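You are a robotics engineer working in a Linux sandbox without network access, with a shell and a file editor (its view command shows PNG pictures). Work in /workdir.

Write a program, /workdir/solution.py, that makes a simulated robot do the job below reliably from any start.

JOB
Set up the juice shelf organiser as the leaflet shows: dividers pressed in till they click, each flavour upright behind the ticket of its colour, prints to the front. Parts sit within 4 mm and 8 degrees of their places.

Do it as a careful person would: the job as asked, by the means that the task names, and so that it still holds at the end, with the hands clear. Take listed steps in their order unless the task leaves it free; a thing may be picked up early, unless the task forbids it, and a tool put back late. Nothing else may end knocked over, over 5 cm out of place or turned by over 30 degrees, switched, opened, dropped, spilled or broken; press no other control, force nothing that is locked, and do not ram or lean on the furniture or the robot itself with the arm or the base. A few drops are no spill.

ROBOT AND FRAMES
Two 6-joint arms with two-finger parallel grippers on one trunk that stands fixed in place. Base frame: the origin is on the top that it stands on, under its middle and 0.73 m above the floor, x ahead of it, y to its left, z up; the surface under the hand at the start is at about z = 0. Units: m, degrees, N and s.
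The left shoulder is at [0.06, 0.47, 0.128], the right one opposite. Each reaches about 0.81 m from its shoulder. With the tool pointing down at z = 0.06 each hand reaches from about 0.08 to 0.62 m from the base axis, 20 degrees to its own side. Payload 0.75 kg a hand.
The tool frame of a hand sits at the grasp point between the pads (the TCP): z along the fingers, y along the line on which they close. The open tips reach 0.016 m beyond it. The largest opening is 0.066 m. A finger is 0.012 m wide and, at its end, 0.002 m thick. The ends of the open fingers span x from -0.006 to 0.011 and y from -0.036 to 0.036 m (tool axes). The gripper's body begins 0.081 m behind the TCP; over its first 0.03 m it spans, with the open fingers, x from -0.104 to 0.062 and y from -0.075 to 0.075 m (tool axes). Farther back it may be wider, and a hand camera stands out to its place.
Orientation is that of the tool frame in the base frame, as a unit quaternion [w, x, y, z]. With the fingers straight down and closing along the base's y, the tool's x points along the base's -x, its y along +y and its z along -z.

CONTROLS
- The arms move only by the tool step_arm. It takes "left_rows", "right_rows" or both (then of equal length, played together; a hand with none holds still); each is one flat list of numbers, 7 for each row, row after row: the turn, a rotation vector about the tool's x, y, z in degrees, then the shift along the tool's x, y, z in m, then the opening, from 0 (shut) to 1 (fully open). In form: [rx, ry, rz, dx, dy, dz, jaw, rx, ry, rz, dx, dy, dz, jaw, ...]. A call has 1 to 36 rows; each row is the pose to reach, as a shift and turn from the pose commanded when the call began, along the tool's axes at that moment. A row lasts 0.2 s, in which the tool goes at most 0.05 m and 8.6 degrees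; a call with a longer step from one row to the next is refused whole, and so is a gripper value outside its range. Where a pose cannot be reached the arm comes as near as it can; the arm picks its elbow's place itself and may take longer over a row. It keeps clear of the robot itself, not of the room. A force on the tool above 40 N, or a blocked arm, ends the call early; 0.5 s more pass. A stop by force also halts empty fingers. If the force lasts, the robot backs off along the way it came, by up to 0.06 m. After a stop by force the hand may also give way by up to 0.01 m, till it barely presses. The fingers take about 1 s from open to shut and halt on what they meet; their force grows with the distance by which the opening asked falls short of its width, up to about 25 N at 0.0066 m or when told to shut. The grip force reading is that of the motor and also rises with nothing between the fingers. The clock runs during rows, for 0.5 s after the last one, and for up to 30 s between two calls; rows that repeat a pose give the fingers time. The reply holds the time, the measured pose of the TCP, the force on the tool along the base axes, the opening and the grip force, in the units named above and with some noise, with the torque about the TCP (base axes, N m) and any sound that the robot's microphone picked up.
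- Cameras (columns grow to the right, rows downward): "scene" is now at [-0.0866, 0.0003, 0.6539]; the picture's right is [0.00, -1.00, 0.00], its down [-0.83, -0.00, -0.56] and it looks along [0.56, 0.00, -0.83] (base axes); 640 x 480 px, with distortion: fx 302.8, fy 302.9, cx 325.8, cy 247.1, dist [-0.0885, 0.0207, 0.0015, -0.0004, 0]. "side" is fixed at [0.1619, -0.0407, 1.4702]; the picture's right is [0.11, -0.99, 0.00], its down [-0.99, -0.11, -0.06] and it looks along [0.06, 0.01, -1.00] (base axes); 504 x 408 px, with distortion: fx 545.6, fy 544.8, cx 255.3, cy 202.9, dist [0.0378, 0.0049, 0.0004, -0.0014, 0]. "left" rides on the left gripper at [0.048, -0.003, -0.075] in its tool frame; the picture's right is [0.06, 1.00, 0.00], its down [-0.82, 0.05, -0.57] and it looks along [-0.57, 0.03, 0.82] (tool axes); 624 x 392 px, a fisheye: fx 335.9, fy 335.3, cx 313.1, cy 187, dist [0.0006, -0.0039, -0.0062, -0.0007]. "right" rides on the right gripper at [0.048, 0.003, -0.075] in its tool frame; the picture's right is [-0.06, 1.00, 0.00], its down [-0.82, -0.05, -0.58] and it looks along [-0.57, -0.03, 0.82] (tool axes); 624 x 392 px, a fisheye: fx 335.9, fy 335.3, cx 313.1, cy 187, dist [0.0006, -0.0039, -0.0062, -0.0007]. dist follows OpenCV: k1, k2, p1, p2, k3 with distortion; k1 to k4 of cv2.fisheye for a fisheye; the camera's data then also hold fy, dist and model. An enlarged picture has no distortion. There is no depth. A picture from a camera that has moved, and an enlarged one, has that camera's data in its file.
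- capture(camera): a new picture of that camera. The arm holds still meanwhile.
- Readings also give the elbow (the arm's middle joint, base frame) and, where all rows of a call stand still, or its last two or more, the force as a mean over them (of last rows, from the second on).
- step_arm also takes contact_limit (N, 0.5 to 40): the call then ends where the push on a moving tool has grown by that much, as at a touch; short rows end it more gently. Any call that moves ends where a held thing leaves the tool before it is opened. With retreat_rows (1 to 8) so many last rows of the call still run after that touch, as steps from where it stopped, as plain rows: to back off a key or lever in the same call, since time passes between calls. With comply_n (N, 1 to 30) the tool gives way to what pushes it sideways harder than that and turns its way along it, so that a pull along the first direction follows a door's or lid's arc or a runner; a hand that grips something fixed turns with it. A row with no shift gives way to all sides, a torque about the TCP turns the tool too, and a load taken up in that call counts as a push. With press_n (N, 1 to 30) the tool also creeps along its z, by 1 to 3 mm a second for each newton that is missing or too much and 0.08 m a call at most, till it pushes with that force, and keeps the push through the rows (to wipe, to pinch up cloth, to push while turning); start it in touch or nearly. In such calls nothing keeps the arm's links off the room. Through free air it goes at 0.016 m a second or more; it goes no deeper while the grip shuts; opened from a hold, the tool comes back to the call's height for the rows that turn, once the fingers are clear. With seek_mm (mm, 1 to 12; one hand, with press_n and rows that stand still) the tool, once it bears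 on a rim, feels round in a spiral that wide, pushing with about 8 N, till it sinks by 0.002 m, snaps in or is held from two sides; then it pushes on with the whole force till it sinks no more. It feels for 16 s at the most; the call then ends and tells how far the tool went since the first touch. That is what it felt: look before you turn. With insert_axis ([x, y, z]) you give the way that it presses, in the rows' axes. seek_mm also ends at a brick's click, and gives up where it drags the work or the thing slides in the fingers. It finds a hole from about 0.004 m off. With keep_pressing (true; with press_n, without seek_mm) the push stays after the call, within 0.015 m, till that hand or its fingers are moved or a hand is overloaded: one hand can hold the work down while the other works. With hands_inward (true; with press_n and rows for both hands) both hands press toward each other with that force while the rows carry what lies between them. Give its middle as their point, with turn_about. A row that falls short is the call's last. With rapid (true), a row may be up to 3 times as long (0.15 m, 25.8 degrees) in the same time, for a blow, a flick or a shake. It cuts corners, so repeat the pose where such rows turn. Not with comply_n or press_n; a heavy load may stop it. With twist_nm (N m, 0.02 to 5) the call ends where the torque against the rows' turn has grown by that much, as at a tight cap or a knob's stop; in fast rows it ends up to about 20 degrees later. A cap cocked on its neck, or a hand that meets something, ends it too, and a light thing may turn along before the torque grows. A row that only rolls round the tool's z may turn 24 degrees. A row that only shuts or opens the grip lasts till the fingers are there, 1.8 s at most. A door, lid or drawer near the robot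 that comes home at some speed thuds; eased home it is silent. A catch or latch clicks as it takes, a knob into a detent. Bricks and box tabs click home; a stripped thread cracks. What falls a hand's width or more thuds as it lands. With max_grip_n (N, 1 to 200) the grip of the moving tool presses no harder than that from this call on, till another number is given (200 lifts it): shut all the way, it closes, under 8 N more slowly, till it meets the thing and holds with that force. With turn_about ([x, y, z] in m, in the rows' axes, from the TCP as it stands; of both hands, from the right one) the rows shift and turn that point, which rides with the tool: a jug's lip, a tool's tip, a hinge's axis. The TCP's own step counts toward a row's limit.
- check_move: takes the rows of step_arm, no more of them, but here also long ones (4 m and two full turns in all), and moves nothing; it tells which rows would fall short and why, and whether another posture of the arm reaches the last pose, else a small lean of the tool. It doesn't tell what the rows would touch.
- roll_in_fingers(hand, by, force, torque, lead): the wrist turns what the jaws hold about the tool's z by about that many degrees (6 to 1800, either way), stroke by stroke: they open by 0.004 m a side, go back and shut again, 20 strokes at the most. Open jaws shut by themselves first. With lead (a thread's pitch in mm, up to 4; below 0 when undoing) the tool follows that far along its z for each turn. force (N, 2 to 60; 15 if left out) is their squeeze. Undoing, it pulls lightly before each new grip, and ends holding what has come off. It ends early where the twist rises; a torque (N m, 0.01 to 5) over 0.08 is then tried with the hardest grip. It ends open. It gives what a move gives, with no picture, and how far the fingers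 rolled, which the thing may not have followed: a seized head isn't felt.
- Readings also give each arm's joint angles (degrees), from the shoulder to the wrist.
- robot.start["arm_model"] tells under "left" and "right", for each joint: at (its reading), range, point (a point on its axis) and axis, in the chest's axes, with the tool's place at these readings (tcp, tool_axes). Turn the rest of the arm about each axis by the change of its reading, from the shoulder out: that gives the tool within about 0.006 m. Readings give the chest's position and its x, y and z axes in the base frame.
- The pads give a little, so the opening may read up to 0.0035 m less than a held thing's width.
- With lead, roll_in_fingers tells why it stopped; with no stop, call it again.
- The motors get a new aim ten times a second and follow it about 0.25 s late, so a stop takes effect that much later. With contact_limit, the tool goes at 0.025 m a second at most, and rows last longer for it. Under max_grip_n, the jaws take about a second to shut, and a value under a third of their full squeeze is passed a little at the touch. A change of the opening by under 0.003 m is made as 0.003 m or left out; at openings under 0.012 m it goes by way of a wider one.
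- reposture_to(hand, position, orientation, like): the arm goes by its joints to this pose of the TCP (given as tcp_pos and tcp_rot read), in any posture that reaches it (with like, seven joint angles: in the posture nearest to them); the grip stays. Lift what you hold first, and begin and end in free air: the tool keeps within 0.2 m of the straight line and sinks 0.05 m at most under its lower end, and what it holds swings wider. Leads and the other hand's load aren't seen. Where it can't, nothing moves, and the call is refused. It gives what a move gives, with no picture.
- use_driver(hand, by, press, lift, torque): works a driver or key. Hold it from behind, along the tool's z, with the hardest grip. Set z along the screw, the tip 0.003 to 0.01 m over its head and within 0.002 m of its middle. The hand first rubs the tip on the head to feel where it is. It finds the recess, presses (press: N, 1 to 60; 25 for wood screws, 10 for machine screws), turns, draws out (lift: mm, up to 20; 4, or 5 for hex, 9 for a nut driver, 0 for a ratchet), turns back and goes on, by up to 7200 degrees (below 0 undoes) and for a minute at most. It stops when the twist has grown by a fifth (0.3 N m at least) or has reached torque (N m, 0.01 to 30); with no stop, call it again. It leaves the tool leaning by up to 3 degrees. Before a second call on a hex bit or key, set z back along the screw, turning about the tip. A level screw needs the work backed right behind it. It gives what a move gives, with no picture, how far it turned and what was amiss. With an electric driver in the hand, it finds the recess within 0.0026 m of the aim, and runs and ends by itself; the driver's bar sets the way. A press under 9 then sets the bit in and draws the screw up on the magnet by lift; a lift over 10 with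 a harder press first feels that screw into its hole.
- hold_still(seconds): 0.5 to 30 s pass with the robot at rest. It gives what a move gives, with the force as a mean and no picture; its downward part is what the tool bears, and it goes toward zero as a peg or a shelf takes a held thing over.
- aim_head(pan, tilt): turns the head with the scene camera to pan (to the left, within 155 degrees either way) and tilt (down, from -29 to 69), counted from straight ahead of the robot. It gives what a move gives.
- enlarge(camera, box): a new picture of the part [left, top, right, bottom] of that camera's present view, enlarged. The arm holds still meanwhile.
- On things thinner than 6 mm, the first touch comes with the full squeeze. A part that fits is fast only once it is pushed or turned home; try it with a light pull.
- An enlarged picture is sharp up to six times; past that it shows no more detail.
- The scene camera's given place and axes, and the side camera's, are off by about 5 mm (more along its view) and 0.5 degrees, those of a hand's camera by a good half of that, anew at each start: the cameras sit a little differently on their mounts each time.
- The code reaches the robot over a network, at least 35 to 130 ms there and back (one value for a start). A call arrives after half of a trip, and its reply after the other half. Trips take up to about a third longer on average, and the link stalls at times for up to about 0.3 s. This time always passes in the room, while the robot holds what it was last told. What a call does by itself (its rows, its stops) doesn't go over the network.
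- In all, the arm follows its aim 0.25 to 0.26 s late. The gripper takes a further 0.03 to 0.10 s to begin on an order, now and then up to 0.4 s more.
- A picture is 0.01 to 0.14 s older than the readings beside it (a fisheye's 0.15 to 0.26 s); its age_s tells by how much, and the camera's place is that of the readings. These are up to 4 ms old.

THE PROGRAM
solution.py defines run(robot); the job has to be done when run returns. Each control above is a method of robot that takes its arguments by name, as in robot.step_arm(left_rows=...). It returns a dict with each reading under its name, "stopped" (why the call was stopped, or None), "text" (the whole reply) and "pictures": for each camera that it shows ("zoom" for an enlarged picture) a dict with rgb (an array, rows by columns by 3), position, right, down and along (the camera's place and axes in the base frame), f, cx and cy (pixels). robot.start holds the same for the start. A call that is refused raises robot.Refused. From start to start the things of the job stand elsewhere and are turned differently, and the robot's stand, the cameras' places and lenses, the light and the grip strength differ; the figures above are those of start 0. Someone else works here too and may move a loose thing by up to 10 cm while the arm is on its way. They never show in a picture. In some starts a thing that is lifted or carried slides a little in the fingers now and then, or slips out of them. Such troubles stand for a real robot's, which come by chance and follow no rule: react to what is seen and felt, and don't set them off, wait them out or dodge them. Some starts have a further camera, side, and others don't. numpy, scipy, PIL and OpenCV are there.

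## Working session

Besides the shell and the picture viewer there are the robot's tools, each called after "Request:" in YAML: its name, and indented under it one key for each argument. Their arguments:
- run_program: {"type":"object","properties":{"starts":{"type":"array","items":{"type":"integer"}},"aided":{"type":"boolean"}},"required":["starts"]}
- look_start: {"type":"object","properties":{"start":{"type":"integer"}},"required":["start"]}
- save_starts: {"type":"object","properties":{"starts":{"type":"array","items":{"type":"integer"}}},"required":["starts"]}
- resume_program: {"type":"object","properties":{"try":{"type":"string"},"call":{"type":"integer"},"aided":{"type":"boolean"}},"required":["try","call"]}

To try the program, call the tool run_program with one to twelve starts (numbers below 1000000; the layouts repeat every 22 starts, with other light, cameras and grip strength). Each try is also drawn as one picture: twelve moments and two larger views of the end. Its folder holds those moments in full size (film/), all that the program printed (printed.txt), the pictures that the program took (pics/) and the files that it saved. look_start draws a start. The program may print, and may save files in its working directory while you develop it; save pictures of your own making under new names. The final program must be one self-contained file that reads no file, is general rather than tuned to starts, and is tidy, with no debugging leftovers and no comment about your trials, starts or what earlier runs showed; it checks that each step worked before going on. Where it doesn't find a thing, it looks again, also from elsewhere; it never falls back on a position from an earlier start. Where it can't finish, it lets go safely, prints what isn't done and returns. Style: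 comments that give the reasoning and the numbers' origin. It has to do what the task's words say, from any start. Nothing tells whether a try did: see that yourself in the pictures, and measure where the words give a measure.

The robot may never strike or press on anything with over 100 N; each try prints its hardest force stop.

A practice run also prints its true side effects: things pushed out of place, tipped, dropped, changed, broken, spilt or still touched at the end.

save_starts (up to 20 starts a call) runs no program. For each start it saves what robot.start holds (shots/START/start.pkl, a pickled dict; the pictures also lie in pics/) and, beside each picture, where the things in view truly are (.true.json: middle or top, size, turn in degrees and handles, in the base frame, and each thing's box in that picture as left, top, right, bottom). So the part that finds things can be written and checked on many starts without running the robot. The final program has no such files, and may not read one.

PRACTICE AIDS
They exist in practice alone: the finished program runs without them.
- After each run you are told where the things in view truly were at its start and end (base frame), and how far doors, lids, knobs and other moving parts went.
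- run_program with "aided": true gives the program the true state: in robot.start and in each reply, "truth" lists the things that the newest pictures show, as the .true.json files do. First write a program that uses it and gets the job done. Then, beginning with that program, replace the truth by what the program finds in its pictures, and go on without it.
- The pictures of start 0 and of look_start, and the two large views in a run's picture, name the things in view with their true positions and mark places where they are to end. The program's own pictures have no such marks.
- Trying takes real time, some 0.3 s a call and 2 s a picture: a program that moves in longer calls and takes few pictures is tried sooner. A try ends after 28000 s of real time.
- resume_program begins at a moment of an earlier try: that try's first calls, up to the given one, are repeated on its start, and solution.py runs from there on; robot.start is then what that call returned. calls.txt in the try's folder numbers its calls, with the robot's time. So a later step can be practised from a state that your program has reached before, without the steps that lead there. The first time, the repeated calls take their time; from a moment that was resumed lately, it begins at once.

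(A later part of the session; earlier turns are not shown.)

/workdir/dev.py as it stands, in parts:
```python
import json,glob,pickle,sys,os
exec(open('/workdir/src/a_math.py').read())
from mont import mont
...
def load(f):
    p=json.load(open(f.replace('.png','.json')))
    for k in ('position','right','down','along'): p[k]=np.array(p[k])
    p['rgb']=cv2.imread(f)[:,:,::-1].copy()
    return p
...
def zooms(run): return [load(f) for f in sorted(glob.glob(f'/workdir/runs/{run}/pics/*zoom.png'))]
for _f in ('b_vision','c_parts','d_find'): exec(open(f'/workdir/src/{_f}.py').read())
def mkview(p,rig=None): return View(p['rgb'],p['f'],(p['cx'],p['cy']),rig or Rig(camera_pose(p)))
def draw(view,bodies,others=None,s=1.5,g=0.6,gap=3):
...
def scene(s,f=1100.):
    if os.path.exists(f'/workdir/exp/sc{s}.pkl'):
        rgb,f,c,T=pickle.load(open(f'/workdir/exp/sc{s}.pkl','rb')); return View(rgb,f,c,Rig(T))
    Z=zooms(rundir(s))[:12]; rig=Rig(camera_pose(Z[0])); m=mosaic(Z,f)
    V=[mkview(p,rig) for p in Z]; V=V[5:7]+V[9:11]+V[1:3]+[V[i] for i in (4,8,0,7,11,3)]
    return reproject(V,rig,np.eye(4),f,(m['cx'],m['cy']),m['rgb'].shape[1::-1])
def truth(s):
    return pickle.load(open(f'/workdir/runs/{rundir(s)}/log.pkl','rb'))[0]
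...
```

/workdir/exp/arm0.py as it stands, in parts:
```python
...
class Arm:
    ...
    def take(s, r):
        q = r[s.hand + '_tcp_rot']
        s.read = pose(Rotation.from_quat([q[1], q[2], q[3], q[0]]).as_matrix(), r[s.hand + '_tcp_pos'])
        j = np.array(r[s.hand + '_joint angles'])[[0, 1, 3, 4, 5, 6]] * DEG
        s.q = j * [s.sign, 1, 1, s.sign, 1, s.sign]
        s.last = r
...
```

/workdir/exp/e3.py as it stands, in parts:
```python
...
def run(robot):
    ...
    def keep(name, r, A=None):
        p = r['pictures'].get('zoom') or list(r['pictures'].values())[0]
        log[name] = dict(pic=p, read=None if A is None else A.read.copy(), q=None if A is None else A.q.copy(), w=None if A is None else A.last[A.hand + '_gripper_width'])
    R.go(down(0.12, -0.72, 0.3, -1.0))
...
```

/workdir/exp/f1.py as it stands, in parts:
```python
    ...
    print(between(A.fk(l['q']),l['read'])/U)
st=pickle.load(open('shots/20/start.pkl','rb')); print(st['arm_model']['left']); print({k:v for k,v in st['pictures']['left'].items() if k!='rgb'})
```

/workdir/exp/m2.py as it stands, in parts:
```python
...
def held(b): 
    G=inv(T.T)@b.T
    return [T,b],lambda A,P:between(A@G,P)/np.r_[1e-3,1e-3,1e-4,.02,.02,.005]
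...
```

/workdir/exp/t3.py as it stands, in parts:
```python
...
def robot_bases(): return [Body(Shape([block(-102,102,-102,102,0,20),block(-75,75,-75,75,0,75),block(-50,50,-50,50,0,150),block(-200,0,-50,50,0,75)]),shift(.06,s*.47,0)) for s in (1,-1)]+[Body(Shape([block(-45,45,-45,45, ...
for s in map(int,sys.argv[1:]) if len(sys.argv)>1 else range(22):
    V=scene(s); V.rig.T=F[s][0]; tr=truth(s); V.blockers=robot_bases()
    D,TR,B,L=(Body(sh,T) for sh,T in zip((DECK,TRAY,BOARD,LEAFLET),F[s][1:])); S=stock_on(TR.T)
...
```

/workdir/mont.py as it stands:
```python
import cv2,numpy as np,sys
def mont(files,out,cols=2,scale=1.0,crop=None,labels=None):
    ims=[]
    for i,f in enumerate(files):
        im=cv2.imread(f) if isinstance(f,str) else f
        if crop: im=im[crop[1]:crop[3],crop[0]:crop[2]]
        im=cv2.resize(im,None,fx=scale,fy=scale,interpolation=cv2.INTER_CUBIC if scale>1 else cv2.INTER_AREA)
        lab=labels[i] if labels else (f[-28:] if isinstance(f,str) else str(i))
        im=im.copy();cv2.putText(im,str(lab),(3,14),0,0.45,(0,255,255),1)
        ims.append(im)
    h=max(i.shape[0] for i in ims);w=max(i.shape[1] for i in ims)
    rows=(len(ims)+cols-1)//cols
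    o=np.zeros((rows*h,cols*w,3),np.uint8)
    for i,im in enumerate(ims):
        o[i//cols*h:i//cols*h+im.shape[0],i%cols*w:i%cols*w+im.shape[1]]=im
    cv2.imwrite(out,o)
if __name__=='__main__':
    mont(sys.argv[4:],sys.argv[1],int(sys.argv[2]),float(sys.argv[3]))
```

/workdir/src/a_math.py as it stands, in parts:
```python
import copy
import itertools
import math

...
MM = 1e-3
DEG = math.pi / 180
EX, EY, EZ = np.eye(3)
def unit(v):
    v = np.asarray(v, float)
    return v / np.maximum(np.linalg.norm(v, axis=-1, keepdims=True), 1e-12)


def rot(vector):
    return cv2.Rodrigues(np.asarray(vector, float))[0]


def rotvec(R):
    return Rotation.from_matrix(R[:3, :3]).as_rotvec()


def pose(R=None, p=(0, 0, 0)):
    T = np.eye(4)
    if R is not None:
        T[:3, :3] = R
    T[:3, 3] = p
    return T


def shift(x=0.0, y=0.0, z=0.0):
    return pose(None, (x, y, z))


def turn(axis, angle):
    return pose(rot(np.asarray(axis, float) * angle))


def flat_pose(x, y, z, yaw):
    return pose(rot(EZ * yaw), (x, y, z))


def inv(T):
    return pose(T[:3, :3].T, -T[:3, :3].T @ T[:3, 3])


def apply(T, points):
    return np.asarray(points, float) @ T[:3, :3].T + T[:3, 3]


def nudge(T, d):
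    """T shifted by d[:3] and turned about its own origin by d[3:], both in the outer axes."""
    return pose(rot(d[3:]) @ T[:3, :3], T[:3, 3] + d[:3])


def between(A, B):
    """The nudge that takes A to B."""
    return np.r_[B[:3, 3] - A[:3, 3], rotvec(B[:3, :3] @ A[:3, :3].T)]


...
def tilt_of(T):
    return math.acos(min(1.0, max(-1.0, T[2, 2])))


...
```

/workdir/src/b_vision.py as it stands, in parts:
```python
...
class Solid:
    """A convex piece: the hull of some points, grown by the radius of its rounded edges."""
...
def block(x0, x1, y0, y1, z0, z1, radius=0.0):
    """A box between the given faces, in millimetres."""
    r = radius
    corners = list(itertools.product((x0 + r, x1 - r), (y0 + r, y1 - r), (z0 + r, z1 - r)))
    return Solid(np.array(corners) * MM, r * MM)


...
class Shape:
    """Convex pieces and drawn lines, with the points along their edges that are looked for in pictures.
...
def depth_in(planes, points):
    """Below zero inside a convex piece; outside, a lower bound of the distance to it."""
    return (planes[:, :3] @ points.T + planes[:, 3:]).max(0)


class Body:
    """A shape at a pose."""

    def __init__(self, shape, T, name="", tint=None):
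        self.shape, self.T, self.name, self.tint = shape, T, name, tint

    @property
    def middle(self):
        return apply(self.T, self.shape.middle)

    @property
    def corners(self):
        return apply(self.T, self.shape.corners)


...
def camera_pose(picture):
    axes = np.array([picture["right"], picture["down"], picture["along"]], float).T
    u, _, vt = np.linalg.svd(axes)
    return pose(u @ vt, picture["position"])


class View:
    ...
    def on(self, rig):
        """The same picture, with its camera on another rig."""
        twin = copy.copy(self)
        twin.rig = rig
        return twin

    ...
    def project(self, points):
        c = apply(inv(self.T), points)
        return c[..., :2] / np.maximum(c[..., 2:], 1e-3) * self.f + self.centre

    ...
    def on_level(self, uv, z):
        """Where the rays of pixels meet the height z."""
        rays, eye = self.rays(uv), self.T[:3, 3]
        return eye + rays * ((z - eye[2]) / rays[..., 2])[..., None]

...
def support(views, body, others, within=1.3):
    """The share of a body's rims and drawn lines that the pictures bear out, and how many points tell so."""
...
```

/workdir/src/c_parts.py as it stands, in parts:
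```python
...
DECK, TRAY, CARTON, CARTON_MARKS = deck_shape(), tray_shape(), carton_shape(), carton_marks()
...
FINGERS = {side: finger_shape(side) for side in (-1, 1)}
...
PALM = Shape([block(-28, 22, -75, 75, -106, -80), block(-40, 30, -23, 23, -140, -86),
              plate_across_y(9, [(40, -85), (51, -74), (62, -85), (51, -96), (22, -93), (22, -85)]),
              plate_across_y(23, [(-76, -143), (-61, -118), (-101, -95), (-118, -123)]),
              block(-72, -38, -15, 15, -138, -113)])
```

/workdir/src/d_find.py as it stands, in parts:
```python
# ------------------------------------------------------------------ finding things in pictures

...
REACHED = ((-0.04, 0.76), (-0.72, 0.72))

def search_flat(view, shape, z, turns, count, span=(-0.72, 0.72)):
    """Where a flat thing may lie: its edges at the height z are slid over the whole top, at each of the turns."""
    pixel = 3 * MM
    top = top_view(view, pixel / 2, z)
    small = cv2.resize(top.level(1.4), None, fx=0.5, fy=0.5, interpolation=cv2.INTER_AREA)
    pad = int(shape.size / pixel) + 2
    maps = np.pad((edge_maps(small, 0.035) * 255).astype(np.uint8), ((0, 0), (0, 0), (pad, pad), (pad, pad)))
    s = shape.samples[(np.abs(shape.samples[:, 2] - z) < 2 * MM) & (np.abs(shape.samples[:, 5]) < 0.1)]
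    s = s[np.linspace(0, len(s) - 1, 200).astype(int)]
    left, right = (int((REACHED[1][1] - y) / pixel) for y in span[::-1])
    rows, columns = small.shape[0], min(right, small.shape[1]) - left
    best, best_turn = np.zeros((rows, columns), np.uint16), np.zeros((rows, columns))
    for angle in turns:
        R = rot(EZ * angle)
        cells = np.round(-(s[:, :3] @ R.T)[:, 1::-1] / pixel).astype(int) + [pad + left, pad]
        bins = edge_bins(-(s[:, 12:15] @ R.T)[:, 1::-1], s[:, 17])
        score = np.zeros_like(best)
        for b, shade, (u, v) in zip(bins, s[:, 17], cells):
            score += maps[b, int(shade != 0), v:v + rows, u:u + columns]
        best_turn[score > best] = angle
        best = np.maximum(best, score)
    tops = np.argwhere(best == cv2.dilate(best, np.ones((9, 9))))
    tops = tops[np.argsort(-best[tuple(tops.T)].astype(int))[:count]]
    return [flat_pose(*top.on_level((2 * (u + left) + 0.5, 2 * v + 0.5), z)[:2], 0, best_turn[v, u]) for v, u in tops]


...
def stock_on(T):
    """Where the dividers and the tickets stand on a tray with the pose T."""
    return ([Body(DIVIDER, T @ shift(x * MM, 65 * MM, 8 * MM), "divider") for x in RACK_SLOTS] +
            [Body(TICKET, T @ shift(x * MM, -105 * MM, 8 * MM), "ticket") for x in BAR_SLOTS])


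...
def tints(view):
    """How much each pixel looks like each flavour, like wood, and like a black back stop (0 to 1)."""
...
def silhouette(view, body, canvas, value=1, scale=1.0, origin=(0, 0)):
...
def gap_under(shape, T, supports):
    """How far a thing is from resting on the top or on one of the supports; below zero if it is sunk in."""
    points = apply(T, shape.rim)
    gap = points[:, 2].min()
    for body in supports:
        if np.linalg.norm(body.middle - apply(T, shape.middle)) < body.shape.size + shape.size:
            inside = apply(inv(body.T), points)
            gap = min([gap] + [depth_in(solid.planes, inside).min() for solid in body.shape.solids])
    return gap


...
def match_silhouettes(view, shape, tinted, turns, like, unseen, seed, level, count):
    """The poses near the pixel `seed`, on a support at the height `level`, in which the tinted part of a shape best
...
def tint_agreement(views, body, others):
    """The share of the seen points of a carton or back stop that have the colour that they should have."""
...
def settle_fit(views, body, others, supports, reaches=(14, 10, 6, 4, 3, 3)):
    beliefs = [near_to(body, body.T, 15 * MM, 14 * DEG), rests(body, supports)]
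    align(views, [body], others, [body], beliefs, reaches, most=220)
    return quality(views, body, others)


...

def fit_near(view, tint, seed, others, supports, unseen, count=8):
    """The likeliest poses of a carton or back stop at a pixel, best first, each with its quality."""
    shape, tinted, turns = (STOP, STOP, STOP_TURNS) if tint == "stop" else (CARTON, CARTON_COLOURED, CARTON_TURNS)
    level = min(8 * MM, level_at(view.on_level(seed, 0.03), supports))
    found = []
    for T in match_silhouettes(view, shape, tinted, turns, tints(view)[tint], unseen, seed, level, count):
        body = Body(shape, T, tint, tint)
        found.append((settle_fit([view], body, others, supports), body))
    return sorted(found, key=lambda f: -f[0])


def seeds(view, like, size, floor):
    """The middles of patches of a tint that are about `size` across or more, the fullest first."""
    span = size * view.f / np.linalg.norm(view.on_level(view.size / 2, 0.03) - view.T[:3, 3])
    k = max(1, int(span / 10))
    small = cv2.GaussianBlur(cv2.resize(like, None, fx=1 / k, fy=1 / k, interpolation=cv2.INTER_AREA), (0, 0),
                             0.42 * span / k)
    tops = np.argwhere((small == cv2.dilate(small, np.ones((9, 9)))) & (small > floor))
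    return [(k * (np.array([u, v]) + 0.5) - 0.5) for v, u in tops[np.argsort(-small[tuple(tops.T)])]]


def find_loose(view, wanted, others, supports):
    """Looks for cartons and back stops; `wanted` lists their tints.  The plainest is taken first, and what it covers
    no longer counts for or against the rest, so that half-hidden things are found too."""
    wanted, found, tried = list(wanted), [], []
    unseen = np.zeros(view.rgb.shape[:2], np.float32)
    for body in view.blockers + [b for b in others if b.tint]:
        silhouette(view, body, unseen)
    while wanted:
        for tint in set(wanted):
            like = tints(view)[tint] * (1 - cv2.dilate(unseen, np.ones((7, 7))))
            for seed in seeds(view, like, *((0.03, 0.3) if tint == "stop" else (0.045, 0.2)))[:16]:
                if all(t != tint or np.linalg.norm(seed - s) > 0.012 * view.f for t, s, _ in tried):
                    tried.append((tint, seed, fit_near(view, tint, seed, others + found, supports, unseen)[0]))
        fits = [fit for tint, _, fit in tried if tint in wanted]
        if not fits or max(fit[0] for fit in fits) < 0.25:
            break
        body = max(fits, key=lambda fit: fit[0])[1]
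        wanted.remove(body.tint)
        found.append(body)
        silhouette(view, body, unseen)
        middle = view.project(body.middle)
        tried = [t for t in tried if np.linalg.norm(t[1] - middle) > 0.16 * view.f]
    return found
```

View /workdir/v/a.png

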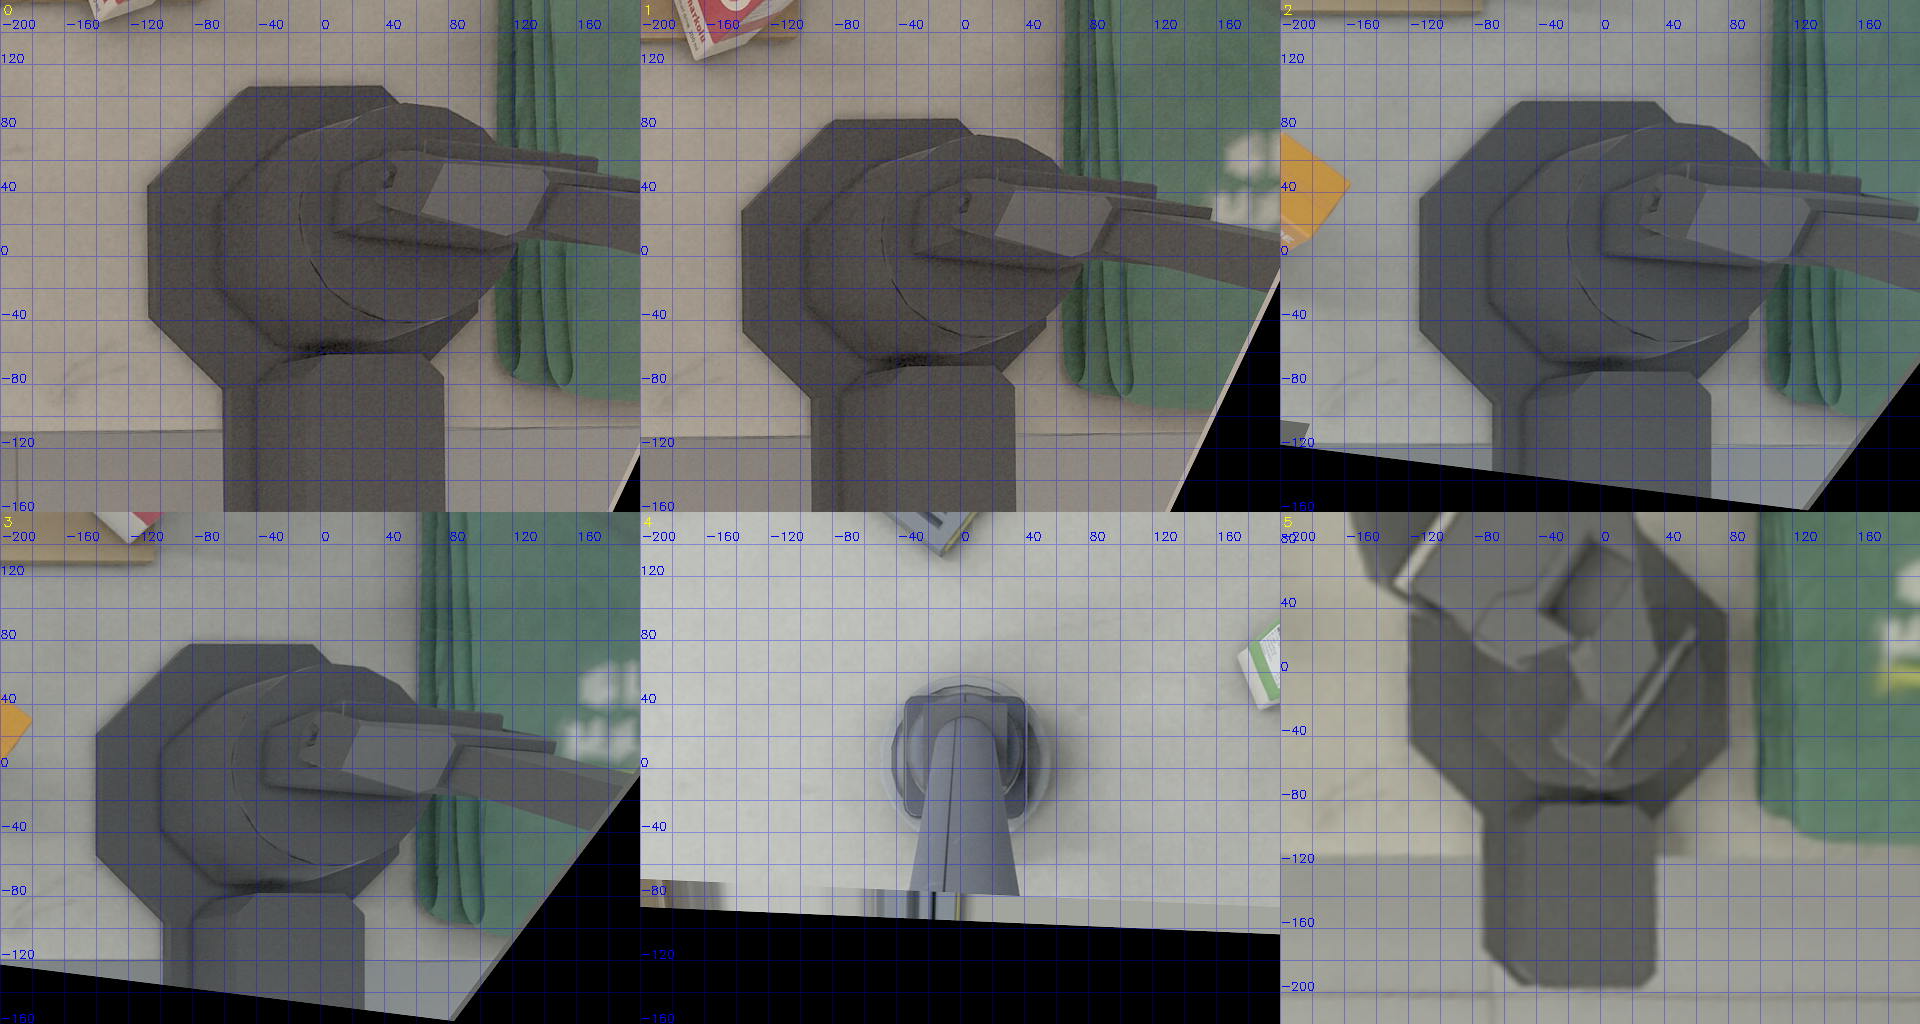

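```bash
cd /workdir && cat >> src/c_parts.py <<'E'


def column(radius, z0, z1):
    """An upright eight-sided block, in millimetres."""
    angles = np.radians(22.5 + 45 * np.arange(8))
    return Solid(np.array([(1.083 * radius * math.cos(a), 1.083 * radius * math.sin(a), z)
                           for a in angles for z in (z0, z1)]) * MM)


# The rest of the robot, a little larger than it looks in the scene camera.
WRIST = Shape([column(38, -228, -140)])
FOREARM = Shape([block(-32, 32, -36, 36, -28, 275)])
UPPER_ARM = Shape([block(-28, 28, -38, 38, -25, 325), block(-28, 92, -38, 38, 268, 332)])
PEDESTAL = Shape([column(103, 0, 12), column(72, 0, 84), column(54, 84, 158), block(-200, -60, -58, 58, 0, 76)])
POST = Shape([column(53, 0, 45), column(32, 0, 600)])
E
cat > src/e_clear.py <<'E'
# ------------------------------------------------------------------ clearances


def distinct(directions, count):
    """The directions without repeats or opposites, filled up with copies to `count`."""
    kept = []
    for d in directions:
        if all(abs(d @ other) < 0.9998 for other in kept):
            kept.append(d)
    return np.resize(kept[:count], (count, 3))


@functools.lru_cache(maxsize=None)
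def packed(shape):
    """For each piece of a shape 16 corners, then 8 face normals and 6 edge directions; and the pieces' radii."""
    rows = [np.vstack([np.resize(s.core, (16, 3)), distinct(s.planes[:, :3], 8),
                       distinct([unit(b - a) for a, b, _, _ in s.edges], 6)]) for s in shape.solids]
    return np.array(rows), np.array([s.radius for s in shape.solids])


class Pieces:
    """The convex pieces of some bodies, laid out so that many pairs can be tested at once."""

    def __init__(self, bodies):
        self.owners = [body for body in bodies for _ in body.shape.solids]
        self.rows = np.concatenate([packed(b.shape)[0] @ b.T[:3, :3].T for b in bodies] + [np.zeros((0, 30, 3))])
        self.rows[:, :16] += np.reshape([body.T[:3, 3] for body in self.owners], (-1, 1, 3))
        self.radius = np.concatenate([packed(b.shape)[1] + b.margin for b in bodies] + [np.zeros(0)])
        self.low = self.rows[:, :16].min(1) - self.radius[:, None]
        self.high = self.rows[:, :16].max(1) + self.radius[:, None]

    def gaps(self, other, within):
        """The pairs of pieces that may be nearer than `within`, and their gaps along the best parting axis."""
        boxes = np.maximum(self.low[:, None] - other.high[None], other.low[None] - self.high[:, None]).max(2)
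        i, j = np.nonzero(boxes < within)
        a, b = self.rows[i], other.rows[j]
        crossed = np.cross(a[:, 24:, None], b[:, None, 24:]).reshape(-1, 36, 3)
        crossed = unit(np.where((crossed ** 2).sum(2, keepdims=True) < 1e-8, EZ, crossed))
        axes = np.concatenate([a[:, 16:24], b[:, 16:24], crossed], 1).transpose(0, 2, 1)
        pa, pb = a[:, :16] @ axes, b[:, :16] @ axes
        gap = np.maximum(pa.min(1) - pb.max(1), pb.min(1) - pa.max(1)).max(1)
        return i, j, gap - self.radius[i] - other.radius[j]

    def gap(self, bodies, within=0.03):
        """The least gap between these pieces and the bodies, up to `within`; below zero where they overlap."""
        return Pieces(bodies).gaps(self, within)[2].min(initial=within)

    def near(self, bodies, within):
        """Those of the owners that are nearer to the bodies than `within`."""
        _, j, gap = Pieces(bodies).gaps(self, within)
        return list({id(self.owners[k]): self.owners[k] for k in j[gap < within]}.values())
E
cat > src/f_arm.py <<'E'
# ------------------------------------------------------------------ the arms
# Joint angles are counted as the right arm reads them: waist, shoulder, elbow, forearm roll, wrist bend, tool roll.

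UPPER, FORE, HAND = np.array([0.06, 0, 0.3]), 0.3, 0.2  # link lengths, from robot.start["arm_model"]
FULL_OPENING = 66 * MM
# The joints' ranges less a few degrees.  The elbow and the wrist stay bent, since they are singular when straight.
LOW, HIGH = np.radians([(-170, -98, 22, -168, 12, -168), (170, 66, 168, 168, 120, 168)])


class Halted(Exception):
    """A move was stopped by something in its way."""


def links(q):
    """The poses of the upper arm, the forearm, the wrist and the tool, from the shoulder."""
    waist = turn(EZ, q[0])
    upper = waist @ turn(EY, q[1])
    fore = upper @ pose(rot(EY * q[2]), UPPER)
    wrist = fore @ pose(rot(EZ * q[3]), FORE * EZ) @ pose(rot(EY * q[4])) @ shift(z=HAND)
    return upper, fore, wrist, wrist @ turn(EZ, q[5])


def joints_for(T):
    """The joint angles that put the tool at T, from the shoulder.  Out of reach, the elbow comes out straight."""
    wrist = T[:3, 3] - HAND * T[:3, 2]
    upper, slant = np.linalg.norm(UPPER), math.atan2(UPPER[0], UPPER[2])
    bend = math.acos(np.clip((wrist @ wrist - upper ** 2 - FORE ** 2) / (2 * upper * FORE), -1, 1))
    waist = math.atan2(wrist[1], wrist[0])
    shoulder = (math.atan2(math.hypot(*wrist[:2]), wrist[2]) - slant -
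                math.atan2(FORE * math.sin(bend), upper + FORE * math.cos(bend)))
    M = (rot(EZ * waist) @ rot(EY * (shoulder + bend + slant))).T @ T[:3, :3]
    return np.array([waist, shoulder, bend + slant, math.atan2(M[1, 2], M[0, 2]), math.acos(np.clip(M[2, 2], -1, 1)),
                     math.atan2(M[2, 1], -M[2, 0])])


def loads(q, payload=0.0):
    """The moments of the links' weights on each joint, in kg m."""
    upper, fore, wrist, tool = links(q)
    elbow, centre = fore[:3, 3], apply(tool, -HAND * EZ)
    masses = ((elbow / 2, 0.8), ((elbow + centre) / 2, 0.8), (apply(tool, (-0.02, 0, -0.11)), 0.9),
              (tool[:3, 3], payload))
    hinges = ((0 * EZ, EZ), (0 * EZ, upper[:3, 1]), (elbow, upper[:3, 1]), (centre, fore[:3, 2]),
              (centre, wrist[:3, 1]), (centre, tool[:3, 2]))
    out = np.zeros(6)
    for k, (point, axis) in enumerate(hinges):
        lever = sum(mass * (place - point) for place, mass in masses[min(max(k - 1, 0), 2):])
        out[k] = lever[0] * axis[1] - lever[1] * axis[0]
    return out


class Arm:
    """One arm: where its tool truly is for given readings, and how to bring the readings to wanted values."""
    # How far the motors give under a moment (per kg m), and half of the dead band that friction makes.
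    SAG = np.radians([0, 1.7, 0.85, 4, 4, 10])
    BAND = np.radians([0.12, 0.95, 0.4, 0.13, 0.2, 0.2])
    # Spreads of the unknowns: the joints' zeros, the shoulder's place and lean, the links' bending, the tool's seat.
    SPREAD = np.r_[[3 * DEG] * 6, 12 * MM, 12 * MM, 4 * MM, [0.3 * DEG] * 2, [0.8 * DEG] * 4, [MM] * 3, [0.3 * DEG] * 2]

    def __init__(self, robot, hand):
        self.robot, self.hand, self.side = robot, hand, 1 if hand == "left" else -1
        self.shoulder = shift(*np.add(robot.start["arm_model"][hand]["point"][1], robot.start["chest position"]))
        self.errors, self.sightings = np.zeros(len(self.SPREAD)), []
        self.local = np.eye(4)  # what the last picture showed the model to be off by
        self.camera_error = np.eye(4)
        self.jaw, self.held, self.grip = 1.0, None, None
        self.lead = np.c_[np.zeros(6), self.BAND]  # for each joint: a steady offset, and the dead band
        self.doubt = np.array([np.diag([(0.3 * band) ** 2] * 2) for band in self.BAND])
        self.way = np.zeros(6)
        self.take(robot.start)
        self.aim, self.in_step = self.read, False
        self.fisheye = robot.start["pictures"][hand]
        self.fisheye_mount = inv(self.read) @ camera_pose(self.fisheye)

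    def take(self, reply):
        self.reply = reply
        self.read = pose(Rotation.from_quat(np.roll(reply[self.hand + "_tcp_rot"], -1)).as_matrix(),
                         reply[self.hand + "_tcp_pos"])
        self.q = joints_for(inv(self.shoulder) @ self.read)
        self.opening = reply[self.hand + "_gripper_width"]

    # -- the model

    def parts(self, errors=None):
        e = self.errors if errors is None else errors
        base = self.shoulder @ pose(rot((e[9], e[10], 0)), e[6:9])
        return base, e[:6], np.r_[0, e[11:15], 0], pose(rot((e[18], e[19], 0)), e[15:18])

    def modelled(self, q, errors=None):
        base, zeros, bending, seat = self.parts(errors)
        return base @ links(q + zeros + bending * loads(q))[3] @ seat

    def tool_at(self, q):
        return self.local @ self.modelled(q)

    @property
    def T(self):
        return self.tool_at(self.q)

    def joints(self, T):
        """The readings at which the tool is truly at T, or None if they are out of range."""
        base, zeros, bending, seat = self.parts()
        true = joints_for(inv(self.local @ base) @ T @ inv(seat))
        q = true - zeros - bending * loads(true - zeros)
        return q if (q >= LOW).all() and (q <= HIGH).all() and true[2] > LOW[2] - 3 * DEG else None

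    def learn(self, q, T, covariance):
        """Adds a sighting of the tool at T for the readings q, and fits the model to all sightings."""
        floor = np.diag([0.25 * MM] * 3 + [0.08 * DEG] * 3) ** 2  # what the model can't describe
        self.sightings.append((q, T, np.linalg.cholesky(np.linalg.inv(covariance + floor)).T))

        def misfit(x):
            return np.concatenate([x] + [W @ between(T, self.modelled(q, x * self.SPREAD)) for q, T, W in self.sightings])

        self.errors = least_squares(misfit, self.errors / self.SPREAD, loss="soft_l1", f_scale=2, max_nfev=12).x * self.SPREAD
        self.local = np.eye(4)

    def hand_bodies(self, T, opening):
        fingers = [Body(FINGERS[side], T @ shift(y=side * opening / 2)) for side in (-1, 1)]
        return fingers + [Body(PALM, T, margin=3 * MM)]

    def arm_bodies(self, q):
        base, zeros, _, _ = self.parts()
        return [Body(shape, base @ T, margin=8 * MM) for shape, T in zip((UPPER_ARM, FOREARM, WRIST), links(q + zeros))]

    def bodies(self):
        """All of the arm as it is now, with its pedestal."""
        pedestal = Body(PEDESTAL, shift(*self.parts()[0][:2, 3]), margin=3 * MM)
        return [pedestal] + self.arm_bodies(self.q) + self.hand_bodies(self.T, self.opening)

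    # -- moving

    def aim_for(self, q, way):
        """The pose to command so that the joints come to rest at q, having moved the given way (-1 to 1)."""
        payload = 0.2 if self.held and self.held.shape is CARTON else 0.0
        return self.shoulder @ links(q - self.SAG * loads(q, payload) + self.lead[:, 0] + self.lead[:, 1] * way)[3]

    def play(self, aims, **options):
        """Commands the poses, one to a row, and returns why it was stopped, if it was."""
        steps = [self.aim]
        for T in aims:
            d = between(steps[-1], T)
            count = math.ceil(max(np.linalg.norm(d[:3]) / 0.048, np.linalg.norm(d[3:]) / (8.3 * DEG), 1))
            steps += [nudge(steps[-1], d * (k + 1) / count) for k in range(count)]
        for first in range(1, len(steps), 36):
            moves = [inv(self.aim) @ T for T in steps[first:first + 36]]
            rows = [float(x) for D in moves for x in (*rotvec(D) / DEG, *D[:3, 3], self.jaw)]
            self.take(self.robot.step_arm(**{self.hand + "_rows": rows}, **options))
            self.aim = self.aim @ moves[-1]
            if self.reply["stopped"] or "press_n" in options:
                # The robot has changed its commanded pose by an unknown amount; the readings are the best guess.
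                self.way = np.zeros(6)
                self.aim, self.in_step = self.aim_for(self.q, self.way), False
                self.doubt[:, 0, 0] += self.BAND ** 2
                return self.reply["stopped"]
        return None

    def reposture(self, q):
        """Goes by the joints, which also makes the robot's commanded pose known again."""
        self.lead[:, 0], self.way = 0, np.zeros(6)
        T = self.aim_for(q, self.way)
        like = np.insert(np.degrees(q) * [-self.side, 1, 1, -self.side, 1, -self.side], 2, 0)
        self.take(self.robot.reposture_to(hand=self.hand, position=T[:3, 3].tolist(), like=like.tolist(),
                                          orientation=np.roll(Rotation.from_matrix(T[:3, :3]).as_quat(), 1).tolist()))
        self.aim, self.in_step = T, not self.reply["stopped"]

    def paced(self, path, speed):
        """The joint angles for each row along a path, at up to `speed` m/s and easing in and out."""
        path = np.array([self.q] + list(path))
        fine = np.vstack([np.linspace(a, b, 2 + int(np.abs(b - a).max() / (4 * DEG)))[:-1]
                          for a, b in zip(path, path[1:])] + [path[-1:]])
        tools = [links(q)[3] for q in fine]
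        # In rows of 0.2 s; turning is paced as if the tool swung a point 0.27 m away.
        costs = [max(d, 0.27 * a) / (0.2 * speed) + 1e-9 for d, a in map(apart, tools, tools[1:])]
        along = np.r_[0, np.cumsum(costs)]
        count = math.ceil(along[-1]) + 3
        pace = np.minimum(np.minimum(np.arange(1, count + 1) / 2, (np.arange(count, 0, -1) / 4) ** 1.5), 1)
        stops = along[-1] * np.cumsum(pace) / pace.sum()
        return np.array([np.interp(stops, along, column) for column in fine.T]).T

    def follow(self, path, speed=0.16, free=True, relax=True, **options):
        """Moves along a path of joint angles.  Each joint is led by its dead band while it moves, and let go to the
        band's middle at the end, or it would creep on.  In free air the lead is learned from where it ends."""
        start, aims, last = self.q, [], self.q
        for q in self.paced(path, speed):
            self.way, last = np.clip(self.way + (q - last) / (0.03 * DEG), -1, 1), q
            aims.append(self.aim_for(q, self.way))
        way = self.way
        aims += aims[-1:] * 2
        if relax:
            self.way = np.zeros(6)
            aims.append(self.aim_for(last, self.way))
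        stopped = self.play(aims, **options)
        if stopped:
            raise Halted(stopped)
        for k in np.flatnonzero(np.abs(way) > 0.99) if free else ():
            self.doubt[k, 0, 0] += (self.BAND[k] * min(0.25, 0.06 + 0.5 * np.abs(last - start).max())) ** 2
            h = np.array([1, way[k]])
            gain = self.doubt[k] @ h / (h @ self.doubt[k] @ h + (0.02 * DEG + 0.04 * self.BAND[k]) ** 2)
            self.lead[k] += gain * (last[k] - self.q[k])
            self.doubt[k] -= np.outer(gain, h @ self.doubt[k])

    def line(self, T, start=None):
        """The joint path of a straight move to T, or None if some of it is out of reach."""
        start = self.T if start is None else start
        d = between(start, T)
        count = 1 + int(max(np.linalg.norm(d[:3]) / 0.012, np.linalg.norm(d[3:]) / (6 * DEG)))
        path = [self.joints(nudge(start, d * (k + 1) / count)) for k in range(count)]
        if any(q is None for q in path) or np.abs(np.diff(path, axis=0)).max(initial=0) > 40 * DEG:
            return None
        return path

    def settle(self, T, within=0.4 * MM):
        """Corrects the tool's place till the readings put it at T; height counts half."""
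        for _ in range(4):
            d, q = between(self.T, T), self.joints(T)
            if q is None or np.linalg.norm(d[:3] * [1, 1, 0.5]) < within and np.linalg.norm(d[3:]) < 0.4 * DEG:
                break
            self.follow([q], 0.05)

    def fingers(self, opening, newtons=200):
        self.jaw = float(np.clip(opening / FULL_OPENING, 0, 1))
        self.play([self.aim] * 2, max_grip_n=newtons)
E
python3 - <<'E'
s=open('/workdir/src/a_math.py').read()
s=s.replace("import copy\n","import copy\nimport functools\n"); open('/workdir/src/a_math.py','w').write(s)
s=open('/workdir/src/b_vision.py').read()
s=s.replace('''    """A shape at a pose."""

    def __init__(self, shape, T, name="", tint=None):
        self.shape, self.T, self.name, self.tint = shape, T, name, tint
''','''    """A shape at a pose.  Moves keep `margin` further from it."""

    def __init__(self, shape, T, name="", tint=None, margin=0.0):
        self.shape, self.T, self.name, self.tint, self.margin = shape, T, name, tint, margin

    def at(self, T):
        return Body(self.shape, T, self.name, self.tint, self.margin)
''')
open('/workdir/src/b_vision.py','w').write(s)
s=open('/workdir/dev.py').read()
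s=s.replace("('b_vision','c_parts','d_find')","[os.path.basename(f)[:-3] for f in sorted(glob.glob('/workdir/src/*.py'))[1:]]")
s+='''
class FakeRobot:
    def __init__(s,n=0): s.start=pickle.load(open(f'/workdir/shots/{n}/start.pkl','rb'))
def down(x,y,z,yaw=0.0): return flat_pose(x,y,z,yaw)@turn(EY,math.pi)
def parked():
    A=[Arm(FakeRobot(),h) for h in ('left','right')]
    for a in A: a.q=a.joints(down(.27,.48*a.side,.28))
    return A
'''
open('/workdir/dev.py','w').write(s)
s=open('/workdir/src/d_find.py').read()
s=s.replace('''            gap = min([gap] + [depth_in(solid.planes, inside).min() for solid in body.shape.solids])''','''            gap = min([gap] + [depth_in(s.planes[s.planes[:, 2] > -0.9], inside).min() for s in body.shape.solids])''')
s=s.replace('''def fit_near(''','''def rested(view, shape, T, supports):
    """The pose moved along the line of sight till it rests on the top or on a broad support."""
    sight = unit(apply(T, shape.middle) - view.T[:3, 3])
    for _ in range(3):
        gap = gap_under(shape, T, [body for body in supports if body.shape.size > 0.1])
        T = shift(*sight * gap / max(0.3, -sight[2])) @ T
    return T


def fit_near(''')
s=s.replace("        body = Body(shape, T, tint, tint)\n        found.append((settle_fit","        body = Body(shape, rested(view, shape, T, supports), tint, tint)\n        found.append((settle_fit")
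s=s.replace('''    tops = np.argwhere((small == cv2.dilate(small, np.ones((9, 9)))) & (small > floor))''','''    small = small - 0.7 * cv2.GaussianBlur(small, (0, 0), 1.2 * span / k)  # wide patches are something else
    tops = np.argwhere((small == cv2.dilate(small, np.ones((9, 9)))) & (small > floor))''')
s=s.replace('''    while wanted:
        for tint in set(wanted):
            like = tints(view)[tint] * (1 - cv2.dilate(unseen, np.ones((7, 7))))
            for seed in seeds(view, like, *((0.03, 0.3) if tint == "stop" else (0.045, 0.2)))[:16]:
''','''    robot = np.zeros_like(unseen)
    for body in view.blockers:
        silhouette(view, body, robot)
    robot = cv2.blur(robot, (int(0.08 * view.f),) * 2) > 0.02  # its model may be two degrees off
    while wanted:
        for tint in set(wanted):
            like = tints(view)[tint] * (1 - cv2.dilate(unseen, np.ones((7, 7))))
            places = seeds(view, like, *((0.03, 0.16) if tint == "stop" else (0.045, 0.1)))
            places = [p for p in places if in_reach(view.on_level(p, 0.03)) and
                      not (tint == "stop" and robot[int(p[1]), int(p[0])])]
            for seed in places[:12]:
''')
s=s.replace('''def search_flat(''','''def in_reach(point):
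    return all(low < x < high for x, (low, high) in zip(point, REACHED))


def search_flat(''')
open('/workdir/src/d_find.py','w').write(s)
s=open('/workdir/exp/t3.py').read()
s=s.replace("V.blockers=robot_bases()","V.blockers=[b for a in parked() for b in a.bodies()]+[Body(POST,np.eye(4))]")
open('/workdir/exp/t3.py','w').write(s)
E
./py exp/t3.py
```

```text
0  s:0.63 s:0.60[193mm -87d] s:0.60 g:0.77 l:0.78 o:0.76 g:0.84 l:0.79 o:0.77 2 6
1  s:0.60[281mm -50d] s:0.59 s:0.60[18mm 40d] g:0.39[37mm 89d] l:0.73 o:0.59 g:0.87 l:0.62 o:0.84 2 7
2  s:0.74 s:0.74 s:0.63 g:0.87 l:0.80 o:0.80 g:0.87[232mm 0d] l:0.80 o:0.84 2 6
3  s:0.33[868mm -11d] s:0.33[719mm 79d] s:0.33[794mm 79d] g:0.79 l:0.69 o:0.73 g:0.50 l:0.79 o:0.60 3 6
4  s:0.62 s:0.60 s:0.62[226mm -90d] g:0.71 l:0.79 o:0.74 g:0.76 l:0.81 o:0.74[351mm -89d] 2 5
5  s:0.50[391mm 52d] s:0.50[550mm 52d] s:0.55[463mm 137d] g:0.29[11mm 5d] l:0.79 o:0.90 g:0.70 l:0.49[394mm 14d] o:0.80 3 4
6  s:0.50[9mm 59d] s:0.43[34mm -11d] s:0.43[125mm -32d] g:0.74 l:0.74 o:0.74 g:0.74[374mm -90d] l:0.74[395mm -86d] o:0.84 2 4
7  s:0.61 s:0.71[286mm 0d] s:0.71 g:0.76 l:0.73 o:0.73 g:0.41[13mm 1d] l:0.73[255mm -90d] o:0.77 1 7
8  s:0.47[16mm 45d] s:0.55 s:0.59[42mm 110d] g:0.71 l:0.75 o:0.44 g:0.79 l:0.78 o:0.44[312mm 89d] 2 6
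9  s:0.61[216mm 72d] s:0.61[159mm -9d] s:0.61[11mm -18d] g:0.89 l:0.83 o:0.76 g:0.89[479mm -90d] l:0.52 o:0.84 2 4
10  s:0.50[263mm 106d] s:0.50[412mm 106d] s:0.50[334mm -7d] g:0.61 l:0.83 o:0.59 g:0.77 l:0.83[395mm -89d] o:0.81 2 5
11  s:0.77[101mm 1d] s:0.77[232mm -85d] s:0.77 g:0.78 l:0.74 o:0.88 g:0.38[4mm 8d] l:0.80 o:0.75 2 5
12  s:0.73 s:0.73 s:0.58[16mm 5d] g:0.64 l:0.85 o:0.84 g:0.86 l:0.77 o:0.71 2 6
13  s:0.72 s:0.73 s:0.72[133mm 0d] g:0.72[292mm 1d] l:0.73 o:0.31 g:0.72 l:0.77 o:0.31[421mm 0d] 1 6
14  s:0.44[259mm -18d] s:0.44[356mm 22d] s:0.44[289mm -20d] g:0.74[113mm -89d] l:0.77 o:0.77 g:0.74 l:0.80 o:0.84 3 3
15  s:0.61[74mm 46d] s:0.72 s:0.61 g:0.76[216mm -79d] l:0.87 o:0.74 g:0.76 l:0.88 o:0.82 2 6
16  s:0.59 s:0.59[150mm 3d] s:0.32[200mm 61d] g:0.73 l:0.83 o:0.75 g:0.73[518mm -90d] l:0.83[235mm 1d] o:0.85 2 5
17  s:0.73 s:0.72 s:0.52 g:0.81 l:0.52 o:0.78[217mm 1d] g:0.81[360mm 0d] l:0.74 o:0.78 2 5
18  s:0.40[129mm -14d] s:0.40[14mm 47d] s:0.57 g:0.71 l:0.77 o:0.85 g:0.83 l:0.85 o:0.85[359mm -90d] 2 6
19  s:0.52[485mm -32d] s:0.52[496mm 58d] s:0.52[454mm 53d] g:0.77 l:0.70 o:0.76 g:0.46[55mm 96d] l:0.70[415mm 89d] o:0.63 1 4
20  s:0.54[176mm -22d] s:0.54[5mm 68d] s:0.57 g:0.81 l:0.83 o:0.87 g:0.79 l:0.77 o:0.66 2 3
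21  s:0.54 s:0.62 s:0.71 g:0.74 l:0.77 o:0.54 g:0.48 l:0.77[387mm -89d] o:0.80 2 4
```

```bash
cd /workdir && cat > exp/t4.py <<'E'
from dev import *
F=pickle.load(open('exp/flat.pkl','rb')); ims=[]
for arg in sys.argv[1:]:
    s,k=map(int,arg.split(':'))
    V=scene(s); V.rig.T=F[s][0]; tr=truth(s); V.blockers=[b for a in parked() for b in a.bodies()]
    D,TR,B,L=(Body(sh,T) for sh,T in zip((DECK,TRAY,BOARD,LEAFLET),F[s][1:])); S=stock_on(TR.T); O=[D,TR,B,L]+S
    t=[t for t in tr if 'carton' in t['name'] or 'stop' in t['name']][k]; tint='stop' if 'stop' in t['name'] else t['name'].split()[0]
    uv=V.project(t['centre']); P=seeds(V,tints(V)[tint],*((0.03, 0.16) if tint == "stop" else (0.045, 0.1)))
    i=int(np.argmin([np.linalg.norm(p-uv) for p in P])); print(s,tint,'seed',i,len(P),P[i]-uv)
    un=np.zeros(V.rgb.shape[:2],np.float32)
    shape, tinted, turns = (STOP, STOP, STOP_TURNS) if tint == "stop" else (CARTON, CARTON_COLOURED, CARTON_TURNS)
    c=(uv*1.5).astype(int); h=130 if tint!='stop' else 100
    crop=lambda b:cv2.resize(draw(V,[b],O,s=1.5)[max(0,c[1]-h):c[1]+h,c[0]-h:c[0]+h],(220,220))
    Ts=match_silhouettes(V,shape,tinted,turns,tints(V)[tint],un,P[i],0,4)
    for T in Ts:
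        b=Body(shape,rested(V,shape,T,[D,TR,B]),tint,tint); ims.append(crop(b)); q=settle_fit([V],b,O,[D,TR,B]); ims.append(crop(b)); print('   %.2f'%q,'%.2f'%support([V],b,O)[0],'%.2f'%tint_agreement([V],b,O),np.round((b.middle-t['centre'])/MM),round(tilt_of(b.T)/DEG),t['tilt'])
mont(ims,'v/a.png',8,1)
E
./py exp/t4.py 2:6 4:8 1:3 0:1 3:1 11:1
```

```text
2 guava seed 1 3 [ 11.72 -51.7 ]
   0.11 0.61 0.43 [25. -7.  1.] 178 0
   0.70 0.82 0.93 [ 6. -1. -0.] 1 0
   0.08 0.45 0.44 [24. -6.  1.] 178 0
   0.12 0.37 0.58 [25. -4.  1.] 177 0
4 orange seed 2 4 [30.05  8.23]
   0.45 0.59 0.89 [ 4. -7. -4.] 90 90
   0.23 0.54 0.67 [ 4. 18. -2.] 90 90
   0.70 0.73 1.00 [-2. -6. -0.] 90 90
   0.21 0.51 0.65 [ 3. 18. -0.] 90 90
1 guava seed 2 4 [ 22.87 -47.13]
   0.40 0.64 0.80 [-21.  15.  18.] 109 90
   0.64 0.77 0.93 [-2.  2. 11.] 79 90
   0.14 0.60 0.50 [-19.  15.   2.] 91 90
   0.55 0.65 0.94 [-0. -1.  2.] 89 90
0 stop seed 6 57 [-4.28 19.85]
   0.71 0.95 0.91 [-6.  1.  0.] 90 90
   0.56 0.83 0.86 [-14.  -2.  10.] 76 90
   0.62 0.86 0.89 [-17.  -2.  12.] 68 90
   0.44 0.71 0.83 [-14.  -1.  10.] 67 90
3 stop seed 1 70 [ 4.4  21.11]
   0.78 0.91 0.96 [ 0. -1. -0.] 0 0
   0.43 0.61 0.87 [ -0.  -3. -11.] 112 0
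   0.28 0.46 0.81 [-17.   4.   0.] 33 0
   0.29 0.53 0.77 [-9. -4.  0.] 30 0
11 stop seed 6 51 [-5.15  8.51]
   0.75 0.97 0.92 [ 1. -4.  0.] 90 90
   0.54 0.75 0.90 [ 1. -5.  1.] 96 90
   0.62 0.88 0.89 [-8. -8. 10.] 117 90
   0.46 0.69 0.86 [-11.  -9.  13.] 113 90
```

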